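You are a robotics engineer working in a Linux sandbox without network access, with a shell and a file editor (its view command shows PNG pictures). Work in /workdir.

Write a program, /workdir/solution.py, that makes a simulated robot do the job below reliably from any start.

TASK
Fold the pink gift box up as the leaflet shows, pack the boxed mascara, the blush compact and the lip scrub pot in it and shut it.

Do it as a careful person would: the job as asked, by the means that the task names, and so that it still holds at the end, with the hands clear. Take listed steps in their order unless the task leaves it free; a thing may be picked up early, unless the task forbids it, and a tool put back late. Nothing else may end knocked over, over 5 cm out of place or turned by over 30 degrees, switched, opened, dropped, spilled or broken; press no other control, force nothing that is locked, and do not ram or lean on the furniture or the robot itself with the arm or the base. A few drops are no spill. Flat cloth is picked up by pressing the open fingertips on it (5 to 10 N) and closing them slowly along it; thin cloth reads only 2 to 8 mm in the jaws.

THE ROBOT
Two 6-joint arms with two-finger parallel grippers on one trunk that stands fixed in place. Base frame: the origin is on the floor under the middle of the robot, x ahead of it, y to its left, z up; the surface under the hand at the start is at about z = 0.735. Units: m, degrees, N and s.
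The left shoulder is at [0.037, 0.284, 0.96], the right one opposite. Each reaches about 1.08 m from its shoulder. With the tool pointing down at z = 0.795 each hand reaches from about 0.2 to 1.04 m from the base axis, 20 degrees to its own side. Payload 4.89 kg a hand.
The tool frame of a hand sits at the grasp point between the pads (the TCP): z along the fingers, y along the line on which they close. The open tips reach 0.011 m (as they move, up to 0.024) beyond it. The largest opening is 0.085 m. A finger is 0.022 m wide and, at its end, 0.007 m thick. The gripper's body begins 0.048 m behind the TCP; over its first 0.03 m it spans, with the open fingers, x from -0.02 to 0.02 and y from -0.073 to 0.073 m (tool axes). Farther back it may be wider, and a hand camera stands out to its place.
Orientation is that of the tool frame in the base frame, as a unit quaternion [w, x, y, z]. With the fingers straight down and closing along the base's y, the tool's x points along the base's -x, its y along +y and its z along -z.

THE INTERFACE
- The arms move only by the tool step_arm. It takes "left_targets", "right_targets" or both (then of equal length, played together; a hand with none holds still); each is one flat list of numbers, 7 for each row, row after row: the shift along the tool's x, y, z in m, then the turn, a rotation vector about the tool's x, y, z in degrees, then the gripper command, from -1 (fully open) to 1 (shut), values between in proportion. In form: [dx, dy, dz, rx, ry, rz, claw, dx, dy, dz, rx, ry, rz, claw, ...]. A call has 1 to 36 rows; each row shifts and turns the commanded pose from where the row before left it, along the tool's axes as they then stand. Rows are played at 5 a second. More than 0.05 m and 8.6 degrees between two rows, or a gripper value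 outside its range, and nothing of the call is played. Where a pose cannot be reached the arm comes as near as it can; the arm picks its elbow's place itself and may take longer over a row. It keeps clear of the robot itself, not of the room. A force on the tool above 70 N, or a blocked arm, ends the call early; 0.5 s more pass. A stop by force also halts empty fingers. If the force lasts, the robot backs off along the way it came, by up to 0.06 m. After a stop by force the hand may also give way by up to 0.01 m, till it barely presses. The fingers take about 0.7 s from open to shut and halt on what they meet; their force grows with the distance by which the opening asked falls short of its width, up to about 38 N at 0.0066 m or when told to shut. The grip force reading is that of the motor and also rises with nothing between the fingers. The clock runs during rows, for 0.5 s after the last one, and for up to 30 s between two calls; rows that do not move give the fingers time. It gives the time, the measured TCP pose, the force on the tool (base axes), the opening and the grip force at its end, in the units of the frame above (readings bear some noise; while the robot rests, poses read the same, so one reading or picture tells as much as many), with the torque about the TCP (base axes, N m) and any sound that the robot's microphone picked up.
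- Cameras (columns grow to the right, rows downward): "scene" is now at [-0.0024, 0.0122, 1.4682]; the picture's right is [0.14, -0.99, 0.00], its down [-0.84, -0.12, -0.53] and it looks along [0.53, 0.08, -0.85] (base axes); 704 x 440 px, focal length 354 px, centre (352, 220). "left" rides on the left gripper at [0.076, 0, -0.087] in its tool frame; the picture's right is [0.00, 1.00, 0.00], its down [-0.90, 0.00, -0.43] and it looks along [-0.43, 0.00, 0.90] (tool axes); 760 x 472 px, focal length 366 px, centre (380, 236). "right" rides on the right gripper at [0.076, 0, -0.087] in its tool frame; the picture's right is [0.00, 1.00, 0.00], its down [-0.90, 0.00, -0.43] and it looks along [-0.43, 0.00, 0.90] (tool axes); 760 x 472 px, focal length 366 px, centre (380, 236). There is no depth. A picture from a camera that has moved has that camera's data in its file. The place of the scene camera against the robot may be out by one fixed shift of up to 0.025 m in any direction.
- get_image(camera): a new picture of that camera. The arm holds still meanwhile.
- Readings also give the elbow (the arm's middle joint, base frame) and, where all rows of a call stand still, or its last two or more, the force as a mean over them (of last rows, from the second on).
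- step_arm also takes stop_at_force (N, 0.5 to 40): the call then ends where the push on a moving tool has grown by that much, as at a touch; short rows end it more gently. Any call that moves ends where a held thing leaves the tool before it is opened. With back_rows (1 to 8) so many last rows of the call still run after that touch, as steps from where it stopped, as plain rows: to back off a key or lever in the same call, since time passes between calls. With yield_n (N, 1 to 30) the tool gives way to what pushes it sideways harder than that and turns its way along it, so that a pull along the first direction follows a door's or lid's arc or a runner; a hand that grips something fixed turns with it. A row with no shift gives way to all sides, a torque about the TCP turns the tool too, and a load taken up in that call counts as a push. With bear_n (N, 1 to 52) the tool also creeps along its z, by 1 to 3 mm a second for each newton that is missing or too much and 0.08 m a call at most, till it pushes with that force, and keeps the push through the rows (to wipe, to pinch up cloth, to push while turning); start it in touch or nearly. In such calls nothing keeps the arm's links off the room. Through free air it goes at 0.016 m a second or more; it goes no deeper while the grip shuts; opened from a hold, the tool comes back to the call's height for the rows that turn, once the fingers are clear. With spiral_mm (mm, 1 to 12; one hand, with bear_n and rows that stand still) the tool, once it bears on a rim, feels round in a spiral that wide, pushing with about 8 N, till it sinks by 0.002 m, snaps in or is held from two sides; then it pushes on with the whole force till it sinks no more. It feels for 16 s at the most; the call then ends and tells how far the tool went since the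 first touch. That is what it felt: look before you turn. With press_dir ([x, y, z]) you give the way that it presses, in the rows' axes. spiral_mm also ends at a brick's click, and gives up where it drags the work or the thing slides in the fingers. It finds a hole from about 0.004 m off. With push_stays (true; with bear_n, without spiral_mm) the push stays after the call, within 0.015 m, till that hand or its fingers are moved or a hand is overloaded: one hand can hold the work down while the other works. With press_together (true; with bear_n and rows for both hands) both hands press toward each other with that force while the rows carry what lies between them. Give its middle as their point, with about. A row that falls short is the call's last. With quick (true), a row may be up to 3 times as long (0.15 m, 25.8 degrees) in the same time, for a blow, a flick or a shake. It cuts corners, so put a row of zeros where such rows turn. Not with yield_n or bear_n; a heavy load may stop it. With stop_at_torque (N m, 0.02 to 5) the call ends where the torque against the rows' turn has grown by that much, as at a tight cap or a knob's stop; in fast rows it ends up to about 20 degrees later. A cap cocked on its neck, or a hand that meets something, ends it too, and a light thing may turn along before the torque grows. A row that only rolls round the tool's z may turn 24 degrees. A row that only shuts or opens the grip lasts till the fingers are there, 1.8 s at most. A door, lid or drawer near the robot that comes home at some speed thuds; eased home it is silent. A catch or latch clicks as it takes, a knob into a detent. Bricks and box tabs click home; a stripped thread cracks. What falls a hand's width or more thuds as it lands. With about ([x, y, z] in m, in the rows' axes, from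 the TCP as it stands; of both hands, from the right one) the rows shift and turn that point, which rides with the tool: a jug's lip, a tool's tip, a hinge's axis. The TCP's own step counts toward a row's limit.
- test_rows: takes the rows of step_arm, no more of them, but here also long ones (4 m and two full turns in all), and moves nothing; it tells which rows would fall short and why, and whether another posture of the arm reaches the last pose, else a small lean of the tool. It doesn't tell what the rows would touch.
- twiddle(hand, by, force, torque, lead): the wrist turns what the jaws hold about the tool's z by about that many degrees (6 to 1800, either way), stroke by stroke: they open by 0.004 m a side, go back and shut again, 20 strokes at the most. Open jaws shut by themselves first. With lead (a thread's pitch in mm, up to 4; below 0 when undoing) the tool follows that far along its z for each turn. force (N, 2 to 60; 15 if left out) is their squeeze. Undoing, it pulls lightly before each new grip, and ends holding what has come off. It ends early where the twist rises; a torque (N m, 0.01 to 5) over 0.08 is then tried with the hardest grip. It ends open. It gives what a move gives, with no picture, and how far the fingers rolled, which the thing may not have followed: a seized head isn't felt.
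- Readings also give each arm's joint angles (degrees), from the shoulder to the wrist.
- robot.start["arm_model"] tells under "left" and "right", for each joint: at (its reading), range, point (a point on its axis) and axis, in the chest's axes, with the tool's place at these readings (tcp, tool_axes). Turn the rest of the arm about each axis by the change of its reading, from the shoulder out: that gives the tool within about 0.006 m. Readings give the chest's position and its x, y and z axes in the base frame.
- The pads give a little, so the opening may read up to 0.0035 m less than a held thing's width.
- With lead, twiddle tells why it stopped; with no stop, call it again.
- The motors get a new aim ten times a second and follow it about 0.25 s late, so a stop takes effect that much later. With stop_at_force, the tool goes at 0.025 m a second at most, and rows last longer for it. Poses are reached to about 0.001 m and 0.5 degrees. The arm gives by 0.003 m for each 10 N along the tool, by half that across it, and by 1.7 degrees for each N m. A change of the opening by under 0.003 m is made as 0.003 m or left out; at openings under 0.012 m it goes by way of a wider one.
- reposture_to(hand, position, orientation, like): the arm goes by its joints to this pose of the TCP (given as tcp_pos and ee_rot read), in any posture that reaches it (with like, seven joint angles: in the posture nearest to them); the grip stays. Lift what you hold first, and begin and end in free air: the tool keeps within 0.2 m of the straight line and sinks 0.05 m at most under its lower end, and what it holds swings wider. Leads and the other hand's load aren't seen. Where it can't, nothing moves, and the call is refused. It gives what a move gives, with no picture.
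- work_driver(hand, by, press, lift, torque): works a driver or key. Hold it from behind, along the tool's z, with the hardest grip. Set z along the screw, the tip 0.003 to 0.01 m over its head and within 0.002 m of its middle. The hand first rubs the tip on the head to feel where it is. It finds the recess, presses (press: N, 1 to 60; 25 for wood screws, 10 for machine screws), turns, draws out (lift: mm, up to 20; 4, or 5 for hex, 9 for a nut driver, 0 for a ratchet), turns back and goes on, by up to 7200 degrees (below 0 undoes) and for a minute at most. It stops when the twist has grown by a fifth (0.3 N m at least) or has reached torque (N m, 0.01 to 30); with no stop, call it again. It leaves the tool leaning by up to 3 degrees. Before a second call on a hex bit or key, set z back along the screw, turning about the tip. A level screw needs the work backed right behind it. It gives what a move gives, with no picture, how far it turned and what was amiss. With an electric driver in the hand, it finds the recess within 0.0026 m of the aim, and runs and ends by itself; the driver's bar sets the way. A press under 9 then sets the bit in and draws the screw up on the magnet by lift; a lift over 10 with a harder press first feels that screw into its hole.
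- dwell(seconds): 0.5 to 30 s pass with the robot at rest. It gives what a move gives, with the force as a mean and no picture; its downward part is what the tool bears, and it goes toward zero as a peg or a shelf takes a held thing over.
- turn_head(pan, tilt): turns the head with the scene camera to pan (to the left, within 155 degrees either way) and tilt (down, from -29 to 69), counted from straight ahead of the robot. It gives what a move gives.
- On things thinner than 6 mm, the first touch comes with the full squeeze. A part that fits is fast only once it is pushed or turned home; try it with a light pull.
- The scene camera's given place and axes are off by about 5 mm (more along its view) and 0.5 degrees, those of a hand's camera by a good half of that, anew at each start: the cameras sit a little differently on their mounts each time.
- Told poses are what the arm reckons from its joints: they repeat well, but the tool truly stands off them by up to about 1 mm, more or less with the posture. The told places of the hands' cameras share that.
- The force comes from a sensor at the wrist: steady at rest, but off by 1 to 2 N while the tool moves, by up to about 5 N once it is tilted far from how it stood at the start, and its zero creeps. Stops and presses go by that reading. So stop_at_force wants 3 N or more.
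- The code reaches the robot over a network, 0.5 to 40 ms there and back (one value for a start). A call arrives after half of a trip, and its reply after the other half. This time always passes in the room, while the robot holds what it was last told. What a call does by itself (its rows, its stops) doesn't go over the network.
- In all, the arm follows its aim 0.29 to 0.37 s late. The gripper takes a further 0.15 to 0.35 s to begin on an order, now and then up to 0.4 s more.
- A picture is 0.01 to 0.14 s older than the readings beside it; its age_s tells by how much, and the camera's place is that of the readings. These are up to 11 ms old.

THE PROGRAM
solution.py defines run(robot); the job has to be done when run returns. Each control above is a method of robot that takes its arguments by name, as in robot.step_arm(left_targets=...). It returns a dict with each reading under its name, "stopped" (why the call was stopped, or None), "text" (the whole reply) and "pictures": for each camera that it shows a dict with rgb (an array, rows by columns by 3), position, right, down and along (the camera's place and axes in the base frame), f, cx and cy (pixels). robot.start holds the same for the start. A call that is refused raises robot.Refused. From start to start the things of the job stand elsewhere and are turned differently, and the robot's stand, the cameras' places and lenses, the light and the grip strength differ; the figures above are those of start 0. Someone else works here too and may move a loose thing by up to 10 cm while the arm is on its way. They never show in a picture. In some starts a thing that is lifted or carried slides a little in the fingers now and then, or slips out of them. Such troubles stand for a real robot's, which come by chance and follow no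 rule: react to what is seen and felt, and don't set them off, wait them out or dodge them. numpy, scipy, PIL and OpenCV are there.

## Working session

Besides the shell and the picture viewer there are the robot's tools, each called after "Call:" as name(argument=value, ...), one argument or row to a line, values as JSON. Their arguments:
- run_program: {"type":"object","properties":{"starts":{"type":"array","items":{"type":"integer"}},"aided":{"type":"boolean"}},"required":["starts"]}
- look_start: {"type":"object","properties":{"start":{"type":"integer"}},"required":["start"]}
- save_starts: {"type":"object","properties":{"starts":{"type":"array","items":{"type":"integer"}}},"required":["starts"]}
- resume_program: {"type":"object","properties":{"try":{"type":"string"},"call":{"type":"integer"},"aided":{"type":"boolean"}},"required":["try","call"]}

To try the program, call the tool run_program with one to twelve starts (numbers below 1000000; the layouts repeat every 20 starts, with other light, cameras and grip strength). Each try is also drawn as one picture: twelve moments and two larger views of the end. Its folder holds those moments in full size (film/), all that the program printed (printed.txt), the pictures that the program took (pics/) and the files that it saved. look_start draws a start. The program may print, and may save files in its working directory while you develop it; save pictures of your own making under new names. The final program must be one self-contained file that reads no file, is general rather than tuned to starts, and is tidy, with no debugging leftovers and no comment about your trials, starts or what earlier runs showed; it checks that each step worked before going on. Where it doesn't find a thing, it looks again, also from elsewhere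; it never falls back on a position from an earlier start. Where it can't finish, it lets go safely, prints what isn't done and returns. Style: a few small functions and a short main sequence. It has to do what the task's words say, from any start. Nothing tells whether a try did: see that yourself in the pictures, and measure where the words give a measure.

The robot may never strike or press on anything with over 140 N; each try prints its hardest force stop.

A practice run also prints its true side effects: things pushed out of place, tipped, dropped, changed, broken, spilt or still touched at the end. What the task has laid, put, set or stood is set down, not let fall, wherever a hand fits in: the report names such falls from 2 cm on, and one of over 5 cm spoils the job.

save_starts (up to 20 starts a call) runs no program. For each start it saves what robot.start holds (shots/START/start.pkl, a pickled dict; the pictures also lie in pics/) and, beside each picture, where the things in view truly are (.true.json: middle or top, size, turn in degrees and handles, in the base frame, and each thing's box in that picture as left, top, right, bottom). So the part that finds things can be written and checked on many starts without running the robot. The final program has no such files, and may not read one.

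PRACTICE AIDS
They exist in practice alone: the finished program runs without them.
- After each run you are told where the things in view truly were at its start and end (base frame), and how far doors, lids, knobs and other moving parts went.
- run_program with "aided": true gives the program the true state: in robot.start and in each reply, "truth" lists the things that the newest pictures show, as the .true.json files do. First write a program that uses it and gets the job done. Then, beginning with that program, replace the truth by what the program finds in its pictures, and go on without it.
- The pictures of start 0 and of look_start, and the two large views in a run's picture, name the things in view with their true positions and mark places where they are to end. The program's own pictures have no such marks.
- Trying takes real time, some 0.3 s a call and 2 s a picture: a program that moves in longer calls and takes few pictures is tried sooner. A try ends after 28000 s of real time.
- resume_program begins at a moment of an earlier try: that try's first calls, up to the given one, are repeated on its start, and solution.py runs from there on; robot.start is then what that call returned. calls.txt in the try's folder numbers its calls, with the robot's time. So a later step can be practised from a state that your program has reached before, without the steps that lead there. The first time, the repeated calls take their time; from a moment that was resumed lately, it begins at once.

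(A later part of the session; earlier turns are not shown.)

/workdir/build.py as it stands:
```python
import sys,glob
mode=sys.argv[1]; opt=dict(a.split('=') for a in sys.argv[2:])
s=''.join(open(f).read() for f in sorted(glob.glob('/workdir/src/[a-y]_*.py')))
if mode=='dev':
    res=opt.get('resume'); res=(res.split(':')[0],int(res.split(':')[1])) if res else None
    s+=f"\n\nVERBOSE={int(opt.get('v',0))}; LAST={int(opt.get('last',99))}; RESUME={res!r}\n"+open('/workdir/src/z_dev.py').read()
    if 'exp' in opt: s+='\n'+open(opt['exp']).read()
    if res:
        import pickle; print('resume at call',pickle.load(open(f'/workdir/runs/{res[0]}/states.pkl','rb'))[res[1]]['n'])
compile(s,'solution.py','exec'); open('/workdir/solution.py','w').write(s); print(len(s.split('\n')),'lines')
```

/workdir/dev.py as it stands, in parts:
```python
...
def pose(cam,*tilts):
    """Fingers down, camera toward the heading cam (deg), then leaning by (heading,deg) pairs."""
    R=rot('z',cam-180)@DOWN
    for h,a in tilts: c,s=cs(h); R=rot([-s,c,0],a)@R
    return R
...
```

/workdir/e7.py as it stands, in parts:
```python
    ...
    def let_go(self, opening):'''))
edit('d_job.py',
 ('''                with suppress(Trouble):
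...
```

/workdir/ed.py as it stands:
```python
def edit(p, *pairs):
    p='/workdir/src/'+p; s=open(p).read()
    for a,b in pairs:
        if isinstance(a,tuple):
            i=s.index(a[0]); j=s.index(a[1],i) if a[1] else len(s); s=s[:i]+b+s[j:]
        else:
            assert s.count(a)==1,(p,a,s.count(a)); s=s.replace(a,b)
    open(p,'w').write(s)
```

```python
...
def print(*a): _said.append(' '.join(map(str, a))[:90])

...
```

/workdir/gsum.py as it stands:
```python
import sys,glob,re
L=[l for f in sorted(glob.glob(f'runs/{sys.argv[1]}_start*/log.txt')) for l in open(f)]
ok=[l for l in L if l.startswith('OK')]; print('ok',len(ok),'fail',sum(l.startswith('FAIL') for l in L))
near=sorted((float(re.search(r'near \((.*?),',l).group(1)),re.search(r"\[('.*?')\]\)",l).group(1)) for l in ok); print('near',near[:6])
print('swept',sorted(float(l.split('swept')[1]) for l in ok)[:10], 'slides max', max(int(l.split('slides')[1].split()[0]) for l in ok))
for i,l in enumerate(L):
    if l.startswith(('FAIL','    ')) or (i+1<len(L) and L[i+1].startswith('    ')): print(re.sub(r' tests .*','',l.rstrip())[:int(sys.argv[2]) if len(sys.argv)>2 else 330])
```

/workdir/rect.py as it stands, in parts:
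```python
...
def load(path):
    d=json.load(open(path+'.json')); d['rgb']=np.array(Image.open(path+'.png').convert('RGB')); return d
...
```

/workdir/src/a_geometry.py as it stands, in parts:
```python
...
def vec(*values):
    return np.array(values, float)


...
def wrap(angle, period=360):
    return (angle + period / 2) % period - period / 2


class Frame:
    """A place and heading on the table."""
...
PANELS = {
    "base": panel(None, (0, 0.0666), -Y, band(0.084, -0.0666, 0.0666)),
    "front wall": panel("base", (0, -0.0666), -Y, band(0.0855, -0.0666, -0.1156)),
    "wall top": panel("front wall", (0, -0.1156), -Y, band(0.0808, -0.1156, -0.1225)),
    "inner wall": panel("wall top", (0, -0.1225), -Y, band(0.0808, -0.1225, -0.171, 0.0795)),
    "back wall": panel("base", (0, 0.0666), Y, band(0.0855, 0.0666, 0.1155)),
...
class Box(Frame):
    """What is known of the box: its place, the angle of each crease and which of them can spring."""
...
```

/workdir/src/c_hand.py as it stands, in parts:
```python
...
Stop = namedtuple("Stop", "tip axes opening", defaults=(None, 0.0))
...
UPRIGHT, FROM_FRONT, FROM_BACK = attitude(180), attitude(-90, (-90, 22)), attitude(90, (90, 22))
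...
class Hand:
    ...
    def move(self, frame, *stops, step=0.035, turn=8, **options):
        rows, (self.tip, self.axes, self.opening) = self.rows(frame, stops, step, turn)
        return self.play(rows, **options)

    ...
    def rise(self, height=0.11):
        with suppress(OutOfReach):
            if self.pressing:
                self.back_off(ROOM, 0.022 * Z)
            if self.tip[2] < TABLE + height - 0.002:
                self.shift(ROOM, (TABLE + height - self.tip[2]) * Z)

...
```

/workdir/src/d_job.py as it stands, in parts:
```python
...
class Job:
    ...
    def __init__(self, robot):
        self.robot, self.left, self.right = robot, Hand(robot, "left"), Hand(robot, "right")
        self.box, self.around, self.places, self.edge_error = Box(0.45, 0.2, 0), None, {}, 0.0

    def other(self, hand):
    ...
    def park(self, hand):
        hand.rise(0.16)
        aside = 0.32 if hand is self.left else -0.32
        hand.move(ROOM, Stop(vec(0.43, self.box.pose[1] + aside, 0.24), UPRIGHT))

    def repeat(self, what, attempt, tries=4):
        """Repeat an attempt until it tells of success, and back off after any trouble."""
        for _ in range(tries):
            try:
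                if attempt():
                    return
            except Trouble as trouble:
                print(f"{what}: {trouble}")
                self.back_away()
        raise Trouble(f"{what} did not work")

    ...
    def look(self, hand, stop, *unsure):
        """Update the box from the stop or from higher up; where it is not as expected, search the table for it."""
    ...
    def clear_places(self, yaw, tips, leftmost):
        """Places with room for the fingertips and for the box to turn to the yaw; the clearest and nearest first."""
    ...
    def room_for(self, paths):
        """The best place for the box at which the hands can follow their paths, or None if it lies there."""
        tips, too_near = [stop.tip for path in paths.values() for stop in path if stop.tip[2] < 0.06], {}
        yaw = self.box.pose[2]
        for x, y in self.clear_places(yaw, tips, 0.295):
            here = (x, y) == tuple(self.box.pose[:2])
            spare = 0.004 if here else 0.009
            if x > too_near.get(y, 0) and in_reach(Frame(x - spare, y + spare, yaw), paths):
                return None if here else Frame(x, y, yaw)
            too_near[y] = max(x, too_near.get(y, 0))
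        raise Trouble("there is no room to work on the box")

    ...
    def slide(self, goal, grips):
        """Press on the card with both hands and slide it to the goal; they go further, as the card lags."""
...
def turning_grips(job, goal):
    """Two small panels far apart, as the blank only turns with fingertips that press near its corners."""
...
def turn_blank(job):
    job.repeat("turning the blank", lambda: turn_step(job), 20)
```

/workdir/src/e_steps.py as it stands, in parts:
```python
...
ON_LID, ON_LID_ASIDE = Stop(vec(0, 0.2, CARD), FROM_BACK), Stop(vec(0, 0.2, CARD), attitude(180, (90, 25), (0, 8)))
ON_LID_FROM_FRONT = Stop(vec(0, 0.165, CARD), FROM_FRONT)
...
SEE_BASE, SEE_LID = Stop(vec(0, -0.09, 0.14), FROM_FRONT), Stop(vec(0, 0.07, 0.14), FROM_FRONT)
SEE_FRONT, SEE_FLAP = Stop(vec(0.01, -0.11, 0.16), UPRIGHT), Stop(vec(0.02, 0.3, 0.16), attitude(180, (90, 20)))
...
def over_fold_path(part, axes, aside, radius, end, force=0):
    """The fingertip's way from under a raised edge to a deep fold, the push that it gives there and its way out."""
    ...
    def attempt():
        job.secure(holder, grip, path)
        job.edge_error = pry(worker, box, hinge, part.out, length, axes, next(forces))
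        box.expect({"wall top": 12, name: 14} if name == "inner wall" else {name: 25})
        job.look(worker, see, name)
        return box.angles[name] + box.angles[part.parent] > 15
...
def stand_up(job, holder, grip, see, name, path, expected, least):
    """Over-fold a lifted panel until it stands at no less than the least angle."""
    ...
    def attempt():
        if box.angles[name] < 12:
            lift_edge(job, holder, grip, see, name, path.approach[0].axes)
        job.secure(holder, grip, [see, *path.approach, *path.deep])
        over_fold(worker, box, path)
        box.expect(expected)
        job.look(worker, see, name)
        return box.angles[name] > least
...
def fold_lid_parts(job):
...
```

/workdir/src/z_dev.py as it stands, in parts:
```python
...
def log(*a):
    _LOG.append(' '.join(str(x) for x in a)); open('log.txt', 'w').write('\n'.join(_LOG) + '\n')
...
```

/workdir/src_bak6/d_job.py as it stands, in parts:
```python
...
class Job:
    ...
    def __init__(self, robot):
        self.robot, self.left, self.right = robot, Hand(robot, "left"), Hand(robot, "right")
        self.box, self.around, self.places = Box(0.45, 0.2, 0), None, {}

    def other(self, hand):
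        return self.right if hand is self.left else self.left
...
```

Call:
run_program(
  starts=[7,1,9,3],
  aided=true,
)

```text
start 7: the program ran to its end; ended at 255 s after 11108 calls; force stops 0; side effects: none; picture: runs/087_start7/film.png
truly, at the start (base frame, m): pink gift box middle [0.433, 0.191, 0.736], turned 12.0 degrees; boxed mascara middle [0.433, -0.228, 0.749], turned -130.0 degrees; pink gift box inside top [0.433, 0.193, 0.738], turned 12.0 degrees; blush compact middle [0.388, -0.166, 0.748], turned -147.0 degrees; lip scrub pot middle [0.318, -0.131, 0.749], turned -126.0 degrees; gift box leaflet middle [0.668, 0.203, 0.868], turned -84.0 degrees; pink gift box right front ear middle [0.558, 0.122, 0.736], turned to -0.0 degrees (shut 90.0, open 0.0); pink gift box right side middle [0.54, 0.213, 0.736], turned to -0.0 degrees (shut 90.0, open 0.0); pink gift box front wall middle [0.452, 0.102, 0.736], turned to -0.0 degrees (shut 90.0, open 0.0); pink gift box wall top middle [0.457, 0.074, 0.736], turned to -0.0 degrees (shut 90.0, open 0.0); pink gift box inner wall middle [0.463, 0.047, 0.736], turned to 0.0 degrees (shut 90.0, open 0.0); pink gift box right back ear middle [0.521, 0.302, 0.736], turned to 0.0 degrees (shut 90.0, open 0.0); pink gift box back wall middle [0.415, 0.28, 0.736], turned to -0.0 degrees (shut 90.0, open 0.0); pink gift box left front ear middle [0.346, 0.079, 0.736], turned to -0.0 degrees (shut 90.0, open 0.0); pink gift box left side middle [0.327, 0.169, 0.736], turned to -0.0 degrees (shut 90.0, open 0.0); pink gift box right lid wing middle [0.493, 0.387, 0.736], turned to 0.0 degrees (shut 90.0, open 0.0)
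truly, at the end (base frame, m): pink gift box middle [0.433, 0.191, 0.736], turned 12.0 degrees; boxed mascara middle [0.433, -0.228, 0.749], turned -130.0 degrees; pink gift box inside top [0.433, 0.193, 0.738], turned 12.0 degrees; blush compact middle [0.388, -0.166, 0.748], turned -147.0 degrees; lip scrub pot middle [0.318, -0.131, 0.749], turned -126.0 degrees; pink gift box lid flap middle [0.381, 0.444, 0.736], turned to 0.0 degrees (shut 90.0, open 0.0); pink gift box lid middle [0.398, 0.365, 0.736], turned to -0.0 degrees (shut 90.0, open 0.0); pink gift box right lid wing middle [0.493, 0.387, 0.736], turned to 0.0 degrees (shut 90.0, open 0.0); spares tray middle [0.378, -0.173, 0.743], turned -135.0 degrees; pink gift box back wall middle [0.415, 0.28, 0.736], turned to -0.0 degrees (shut 90.0, open 0.0); pink gift box left lid wing middle [0.301, 0.348, 0.736], turned to 0.0 degrees (shut 90.0, open 0.0); pink gift box right back ear middle [0.521, 0.302, 0.736], turned to 0.0 degrees (shut 90.0, open 0.0); pink gift box left back ear middle [0.309, 0.258, 0.736], turned to 0.0 degrees (shut 90.0, open 0.0); pink gift box right side middle [0.54, 0.213, 0.736], turned to -0.0 degrees (shut 90.0, open 0.0); gift box leaflet middle [0.668, 0.203, 0.868], turned -84.0 degrees; pink gift box left side middle [0.327, 0.169, 0.736], turned to -0.0 degrees (shut 90.0, open 0.0)
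truly, parts that move: pink gift box right front ear turns from 90 (shut) to 0 (open) degrees: -0 at the start, -0 to -0 on the way, -0 at the end; pink gift box right side turns from 90 (shut) to 0 (open) degrees: -0 at the start, -0 to -0 on the way, -0 at the end; pink gift box front wall turns from 90 (shut) to 0 (open) degrees: -0 at the start, -0 to -0 on the way, -0 at the end; pink gift box wall top turns from 90 (shut) to 0 (open) degrees: -0 at the start, -0 to -0 on the way, -0 at the end; pink gift box inner wall turns from 90 (shut) to 0 (open) degrees: 0 at the start, 0 to 0 on the way, 0 at the end; pink gift box right back ear turns from 90 (shut) to 0 (open) degrees: 0 at the start, 0 to 0 on the way, 0 at the end; pink gift box back wall turns from 90 (shut) to 0 (open) degrees: -0 at the start, -0 to -0 on the way, -0 at the end; pink gift box left front ear turns from 90 (shut) to 0 (open) degrees: -0 at the start, -0 to -0 on the way, -0 at the end

start 1: the program ran to its end; ended at 490 s after 9543 calls; force stops 0; side effects: none; picture: runs/087_start1/film.png
truly, at the start (base frame, m): pink gift box middle [0.518, 0.07, 0.736], turned 4.0 degrees; boxed mascara middle [0.63, -0.332, 0.749], turned -130.0 degrees; pink gift box inside top [0.518, 0.072, 0.738], turned 4.0 degrees; blush compact middle [0.585, -0.27, 0.748], turned -147.0 degrees; lip scrub pot middle [0.514, -0.235, 0.749], turned -126.0 degrees; pink gift box right side middle [0.626, 0.078, 0.736], turned to -0.0 degrees (shut 90.0, open 0.0); pink gift box front wall middle [0.525, -0.021, 0.736], turned to -0.0 degrees (shut 90.0, open 0.0); gift box leaflet middle [0.777, 0.146, 0.868], turned -86.0 degrees; pink gift box right front ear middle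 [0.633, -0.014, 0.736], turned to -0.0 degrees (shut 90.0, open 0.0); pink gift box wall top middle [0.527, -0.049, 0.736], turned to -0.0 degrees (shut 90.0, open 0.0); pink gift box back wall middle [0.511, 0.161, 0.736], turned to -0.0 degrees (shut 90.0, open 0.0); pink gift box right back ear middle [0.619, 0.168, 0.736], turned to 0.0 degrees (shut 90.0, open 0.0); pink gift box inner wall middle [0.529, -0.076, 0.736], turned to -0.0 degrees (shut 90.0, open 0.0); pink gift box left side middle [0.409, 0.062, 0.736], turned to -0.0 degrees (shut 90.0, open 0.0); spares tray middle [0.575, -0.277, 0.743], turned -135.0 degrees; pink gift box left front ear middle [0.416, -0.03, 0.736], turned to -0.0 degrees (shut 90.0, open 0.0)
truly, at the end (base frame, m): pink gift box middle [0.518, 0.07, 0.736], turned 4.0 degrees; boxed mascara middle [0.63, -0.332, 0.749], turned -130.0 degrees; pink gift box inside top [0.518, 0.072, 0.738], turned 4.0 degrees; blush compact middle [0.585, -0.27, 0.748], turned -147.0 degrees; lip scrub pot middle [0.514, -0.235, 0.749], turned -126.0 degrees; pink gift box lid flap middle [0.499, 0.328, 0.736], turned to 0.0 degrees (shut 90.0, open 0.0); spares tray middle [0.575, -0.277, 0.743], turned -135.0 degrees; pink gift box left lid wing middle [0.407, 0.242, 0.736], turned to 0.0 degrees (shut 90.0, open 0.0); pink gift box lid middle [0.505, 0.247, 0.736], turned to -0.0 degrees (shut 90.0, open 0.0); pink gift box inner wall middle [0.529, -0.076, 0.736], turned to -0.0 degrees (shut 90.0, open 0.0); pink gift box left front ear middle [0.416, -0.03, 0.736], turned to -0.0 degrees (shut 90.0, open 0.0); pink gift box wall top middle [0.527, -0.049, 0.736], turned to -0.0 degrees (shut 90.0, open 0.0); pink gift box right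 lid wing middle [0.602, 0.257, 0.736], turned to 0.0 degrees (shut 90.0, open 0.0); pink gift box front wall middle [0.525, -0.021, 0.736], turned to -0.0 degrees (shut 90.0, open 0.0); pink gift box left back ear middle [0.403, 0.152, 0.736], turned to 0.0 degrees (shut 90.0, open 0.0); pink gift box back wall middle [0.511, 0.161, 0.736], turned to -0.0 degrees (shut 90.0, open 0.0)
truly, parts that move: pink gift box right side turns from 90 (shut) to 0 (open) degrees: -0 at the start, -0 to -0 on the way, -0 at the end; pink gift box front wall turns from 90 (shut) to 0 (open) degrees: -0 at the start, -0 to -0 on the way, -0 at the end; pink gift box right front ear turns from 90 (shut) to 0 (open) degrees: -0 at the start, -0 to -0 on the way, -0 at the end; pink gift box wall top turns from 90 (shut) to 0 (open) degrees: -0 at the start, -0 to -0 on the way, -0 at the end; pink gift box back wall turns from 90 (shut) to 0 (open) degrees: -0 at the start, -0 to -0 on the way, -0 at the end; pink gift box right back ear turns from 90 (shut) to 0 (open) degrees: 0 at the start, 0 to 0 on the way, 0 at the end; pink gift box inner wall turns from 90 (shut) to 0 (open) degrees: -0 at the start, -0 to -0 on the way, -0 at the end; pink gift box left side turns from 90 (shut) to 0 (open) degrees: -0 at the start, -0 to -0 on the way, -0 at the end

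start 9: the program ran to its end; ended at 392 s after 10374 calls; force stops 0; side effects: none; picture: runs/087_start9/film.png
truly, at the start (base frame, m): pink gift box middle [0.463, 0.259, 0.736], turned 151.0 degrees; boxed mascara middle [0.401, -0.282, 0.749], turned 169.0 degrees; pink gift box inside top [0.462, 0.258, 0.738], turned 151.0 degrees; blush compact middle [0.433, -0.212, 0.748], turned 152.0 degrees; lip scrub pot middle [0.428, -0.134, 0.749], turned 173.0 degrees; pink gift box left side middle [0.557, 0.206, 0.736], turned to -0.0 degrees (shut 90.0, open 0.0); pink gift box left back ear middle [0.512, 0.127, 0.736], turned to 0.0 degrees (shut 90.0, open 0.0); gift box leaflet middle [0.726, 0.099, 0.868], turned -91.0 degrees; pink gift box back wall middle [0.418, 0.18, 0.736], turned to -0.0 degrees (shut 90.0, open 0.0); pink gift box left front ear middle [0.603, 0.286, 0.736], turned to -0.0 degrees (shut 90.0, open 0.0); spares tray middle [0.422, -0.207, 0.743], turned 164.0 degrees; pink gift box left lid wing middle [0.459, 0.054, 0.736], turned to 0.0 degrees (shut 90.0, open 0.0); pink gift box front wall middle [0.507, 0.339, 0.736], turned to -0.0 degrees (shut 90.0, open 0.0); pink gift box lid middle [0.375, 0.105, 0.736], turned to -0.0 degrees (shut 90.0, open 0.0); pink gift box wall top middle [0.521, 0.363, 0.736], turned to -0.0 degrees (shut 90.0, open 0.0); pink gift box inner wall middle [0.535, 0.387, 0.736], turned to -0.0 degrees (shut 90.0, open 0.0)
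truly, at the end (base frame, m): pink gift box middle [0.463, 0.259, 0.736], turned 151.0 degrees; boxed mascara middle [0.401, -0.282, 0.749], turned 169.0 degrees; pink gift box inside top [0.462, 0.258, 0.738], turned 151.0 degrees; blush compact middle [0.433, -0.212, 0.748], turned 152.0 degrees; lip scrub pot middle [0.428, -0.134, 0.749], turned 173.0 degrees; spares tray middle [0.422, -0.207, 0.743], turned 164.0 degrees; pink gift box right front ear middle [0.414, 0.393, 0.736], turned to -0.0 degrees (shut 90.0, open 0.0); pink gift box wall top middle [0.521, 0.363, 0.736], turned to -0.0 degrees (shut 90.0, open 0.0); pink gift box inner wall middle [0.535, 0.387, 0.736], turned to -0.0 degrees (shut 90.0, open 0.0); pink gift box front wall middle [0.507, 0.339, 0.736], turned to -0.0 degrees (shut 90.0, open 0.0); pink gift box right side middle [0.368, 0.313, 0.736], turned to -0.0 degrees (shut 90.0, open 0.0); pink gift box right back ear middle [0.323, 0.234, 0.736], turned to 0.0 degrees (shut 90.0, open 0.0); pink gift box left front ear middle [0.603, 0.286, 0.736], turned to -0.0 degrees (shut 90.0, open 0.0); pink gift box back wall middle [0.418, 0.18, 0.736], turned to -0.0 degrees (shut 90.0, open 0.0); pink gift box left side middle [0.557, 0.206, 0.736], turned to -0.0 degrees (shut 90.0, open 0.0); pink gift box lid flap middle [0.335, 0.034, 0.736], turned to 0.0 degrees (shut 90.0, open 0.0)
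truly, parts that move: pink gift box left side turns from 90 (shut) to 0 (open) degrees: -0 at the start, -0 to -0 on the way, -0 at the end; pink gift box left back ear turns from 90 (shut) to 0 (open) degrees: 0 at the start, 0 to 0 on the way, 0 at the end; pink gift box back wall turns from 90 (shut) to 0 (open) degrees: -0 at the start, -0 to -0 on the way, -0 at the end; pink gift box left front ear turns from 90 (shut) to 0 (open) degrees: -0 at the start, -0 to -0 on the way, -0 at the end; pink gift box left lid wing turns from 90 (shut) to 0 (open) degrees: 0 at the start, 0 to 0 on the way, 0 at the end; pink gift box front wall turns from 90 (shut) to 0 (open) degrees: -0 at the start, -0 to -0 on the way, -0 at the end; pink gift box lid turns from 90 (shut) to 0 (open) degrees: -0 at the start, -0 to -0 on the way, -0 at the end; pink gift box wall top turns from 90 (shut) to 0 (open) degrees: -0 at the start, -0 to -0 on the way, -0 at the end

start 3: the program ran to its end; ended at 489 s after 9640 calls; force stops 0; side effects: none; picture: runs/087_start3/film.png
truly, at the start (base frame, m): pink gift box middle [0.416, -0.017, 0.736], turned 12.0 degrees; boxed mascara middle [0.295, -0.309, 0.749], turned 89.0 degrees; pink gift box inside top [0.416, -0.015, 0.738], turned 12.0 degrees; blush compact middle [0.37, -0.329, 0.748], turned 72.0 degrees; lip scrub pot middle [0.446, -0.312, 0.749], turned 93.0 degrees; gift box leaflet middle [0.676, 0.106, 0.868], turned -76.0 degrees; pink gift box right side middle [0.523, 0.007, 0.736], turned to -0.0 degrees (shut 90.0, open 0.0); pink gift box right back ear middle [0.503, 0.095, 0.736], turned to 0.0 degrees (shut 90.0, open 0.0); pink gift box right front ear middle [0.542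, -0.084, 0.736], turned to -0.0 degrees (shut 90.0, open 0.0); pink gift box right lid wing middle [0.473, 0.18, 0.736], turned to 0.0 degrees (shut 90.0, open 0.0); pink gift box back wall middle [0.397, 0.072, 0.736], turned to -0.0 degrees (shut 90.0, open 0.0); pink gift box front wall middle [0.436, -0.106, 0.736], turned to -0.0 degrees (shut 90.0, open 0.0); pink gift box wall top middle [0.442, -0.133, 0.736], turned to -0.0 degrees (shut 90.0, open 0.0); folded shorts middle [0.394, -0.795, 0.759], turned -89.0 degrees; pink gift box inner wall middle [0.448, -0.16, 0.736], turned to 0.0 degrees (shut 90.0, open 0.0); folded shorts middle [0.387, -0.798, 0.743], turned -91.0 degrees
truly, at the end (base frame, m): pink gift box middle [0.416, -0.017, 0.736], turned 12.0 degrees; boxed mascara middle [0.295, -0.309, 0.749], turned 89.0 degrees; pink gift box inside top [0.416, -0.015, 0.738], turned 12.0 degrees; blush compact middle [0.37, -0.329, 0.748], turned 72.0 degrees; lip scrub pot middle [0.446, -0.312, 0.749], turned 93.0 degrees; spares tray middle [0.373, -0.318, 0.743], turned 84.0 degrees; pink gift box inner wall middle [0.448, -0.16, 0.736], turned to 0.0 degrees (shut 90.0, open 0.0); pink gift box wall top middle [0.442, -0.133, 0.736], turned to -0.0 degrees (shut 90.0, open 0.0); pink gift box front wall middle [0.436, -0.106, 0.736], turned to -0.0 degrees (shut 90.0, open 0.0); pink gift box left front ear middle [0.33, -0.13, 0.736], turned to -0.0 degrees (shut 90.0, open 0.0); pink gift box lid flap middle [0.361, 0.236, 0.736], turned to 0.0 degrees (shut 90.0, open 0.0); pink gift box right front ear middle [0.542, -0.084, 0.736], turned to -0.0 degrees (shut 90.0, open 0.0); pink gift box left side middle [0.31, -0.04, 0.736], turned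 to -0.0 degrees (shut 90.0, open 0.0); pink gift box right lid wing middle [0.473, 0.18, 0.736], turned to 0.0 degrees (shut 90.0, open 0.0); pink gift box lid middle [0.378, 0.156, 0.736], turned to -0.0 degrees (shut 90.0, open 0.0); pink gift box right side middle [0.523, 0.007, 0.736], turned to -0.0 degrees (shut 90.0, open 0.0)
truly, parts that move: pink gift box right side turns from 90 (shut) to 0 (open) degrees: -0 at the start, -0 to -0 on the way, -0 at the end; pink gift box right back ear turns from 90 (shut) to 0 (open) degrees: 0 at the start, 0 to 0 on the way, 0 at the end; pink gift box right front ear turns from 90 (shut) to 0 (open) degrees: -0 at the start, -0 to -0 on the way, -0 at the end; pink gift box right lid wing turns from 90 (shut) to 0 (open) degrees: 0 at the start, 0 to 0 on the way, 0 at the end; pink gift box back wall turns from 90 (shut) to 0 (open) degrees: -0 at the start, -0 to -0 on the way, -0 at the end; pink gift box front wall turns from 90 (shut) to 0 (open) degrees: -0 at the start, -0 to -0 on the way, -0 at the end; pink gift box wall top turns from 90 (shut) to 0 (open) degrees: -0 at the start, -0 to -0 on the way, -0 at the end; pink gift box inner wall turns from 90 (shut) to 0 (open) degrees: 0 at the start, 0 to 0 on the way, 0 at the end
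```

```bash
cd /workdir; python gsum.py 087 300 | head -70
```

```text
ok 140 fail 3
near [(-0.003, "'stand_up', 'over_fold', 'g'"), (-0.002, "'stand_up', 'over_fold', 'g'"), (0.002, "'stand_up', 'over_fold', 'g'"), (0.003, "'g_slide', 'slide', 'move_together'"), (0.004, "'g_slide', 'slide', 'move_together'"), (0.004, "'lift_edge', 'g_pry', 'g'")]
swept [0.002, 0.003, 0.003, 0.004, 0.004, 0.007, 0.007, 0.008, 0.008, 0.008] slides max 16
FAIL turning the blank: Trouble('turning the blank did not work') LAY [[0.554, -0.138, 118.952], [0.722, 0.226, -3.318], [0.246], [0.476, 0.267, 165.991]]
    said ['turning the blank: there is no room to turn the blank'] box [  0.427   0.26  138.751] trail [[0.43, 0.26, 165.99], [0.43, 0.26, 139.45]]
FAIL the wings and flap: Trouble('folding the left wing did not work') LAY [[0.434, -0.121, 126.054], [0.696, 0.032, 18.417], [0.196], [0.406, 0.283, -1.575]]
    said ['lifting the left wing: a pose is out of reach', 'folding the left wing: lifting the left wing did not work'] box [ 0.43   0.26  -1.934] trail [[0.38, 0.24, -1.57], [0.38, 0.26, -2.08], [0.43, 0.22, -1.55], [0.43, 0.26, -2.02]]
    short True ['attempt:908', 'g_pry:87'] right hand would fall short: row 6, 7, 8 (row 6: the arm would meet the other arm; short by 0.006 m and 0.0 degrees; another posture of the arm reaches the last pose) [[0.44, 0.47, 0.77], [0.3, 0.45, 0.76]]
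    short True ['rise:554', 'shift:530'] right hand would fall short: row 3, 4, 5, 6 (row 3: the arm would meet the other arm; short by 0.026 m and 0.0 degrees; another posture of the arm reaches the last pose) [[0.44, 0.47, 0.87], [0.3, 0.45, 0.87]]
FAIL turning the blank: Trouble('turning the blank did not work') LAY [[0.467, -0.199, 321.236], [0.723, 0.289, 2.807], [0.196], [0.457, 0.251, 193.445]]
    said ['turning the blank: there is no room to turn the blank'] box [  0.426   0.257 140.824] trail [[0.46, 0.25, 167.44], [0.43, 0.26, 166.45], [0.43, 0.26, 140.66]]
```

```bash
cd /workdir && python - <<'EOF'
from ed import edit
edit('d_job.py',('''        """Repeat an attempt until it tells of success, and back off after any trouble."""
        for _ in range(tries):
            try:
                if attempt():
                    return
            except Trouble as trouble:
                print(f"{what}: {trouble}")
''','''        """Repeat an attempt until it tells of success; back off after any trouble, and spare more reach if that was short."""
        for _ in range(tries):
            try:
                if attempt():
                    self.more_reach = 0.0
                    return
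            except Trouble as trouble:
                print(f"{what}: {trouble}")
                self.more_reach += 0.005 * isinstance(trouble, OutOfReach)
'''),
('spare = 0.004 if here else 0.009','spare = self.more_reach + (0.004 if here else 0.009)'),
('''        self.box, self.around, self.places, self.edge_error = Box(0.45, 0.2, 0), None, {}, 0.0
''','''        self.box, self.around, self.places = Box(0.45, 0.2, 0), None, {}
        self.edge_error = self.more_reach = 0.0
'''))
EOF
cat > exp.py <<'EOF'
_real = pickle.load(open('/workdir/real_layouts.pkl', 'rb'))
def which(job): return min(_real, key=lambda k: np.linalg.norm(vec(*_real[k][1][:2], *_real[k][0][:2]) - np.r_[job.around.leaflet.pose[:2], job.around.tray.pose[:2]]))
def scramble_step(job):
    box = job.box
    job.park(job.right)
    job.look(job.left, Stop(vec(0, 0.03, 0.24), box.axes.T @ UPRIGHT))
    yaw = wrap(box.pose[2] - 80) + 80
    if yaw > 145: return True
    turned = yaw + 26
    for place in job.clear_places(turned, [0 * X], 0.435)[:12]:
        goal = Frame(*place, turned if place == tuple(box.pose[:2]) else yaw)
        grips = turning_grips(job, goal)
        if grips:
            job.slide(goal, grips)
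            return False
    log('no room to scramble further'); return True
def scrambled(job):
    k = which(job); log('layout', k)
    if k in (1, 4, 13, 6):
        job.repeat('scrambling', lambda: scramble_step(job), 20); log('scrambled', job.box.pose.round(3))
    turn_blank(job)
def lid_parts(job):
    if which(job) not in (7, 3): return fold_lid_parts(job)
    path = over_fold_path(PANELS["flap"], UPRIGHT, 0 * X, 0.026, 138)
    stand_up(job, job.right, ON_LID_FROM_FRONT, SEE_FLAP, "flap", path, {"flap": 79}, 70)
    job.right.rise()
    job.right.move(job.box, SEE_LID)
    for name in ("left wing", "right wing"):
        path = over_fold_path(PANELS[name], FROM_FRONT, -0.01 * Y, 0.026, 152)
        stand_up(job, job.left, ON_LID, SEE_LID, name, path, {name: 88}, 80)
STEPS = tuple((n, scrambled if f is turn_blank else lid_parts if f is fold_lid_parts else f) for n, f in STEPS)
EOF
python build.py dev exp=exp.py
```

```text
1433 lines
```

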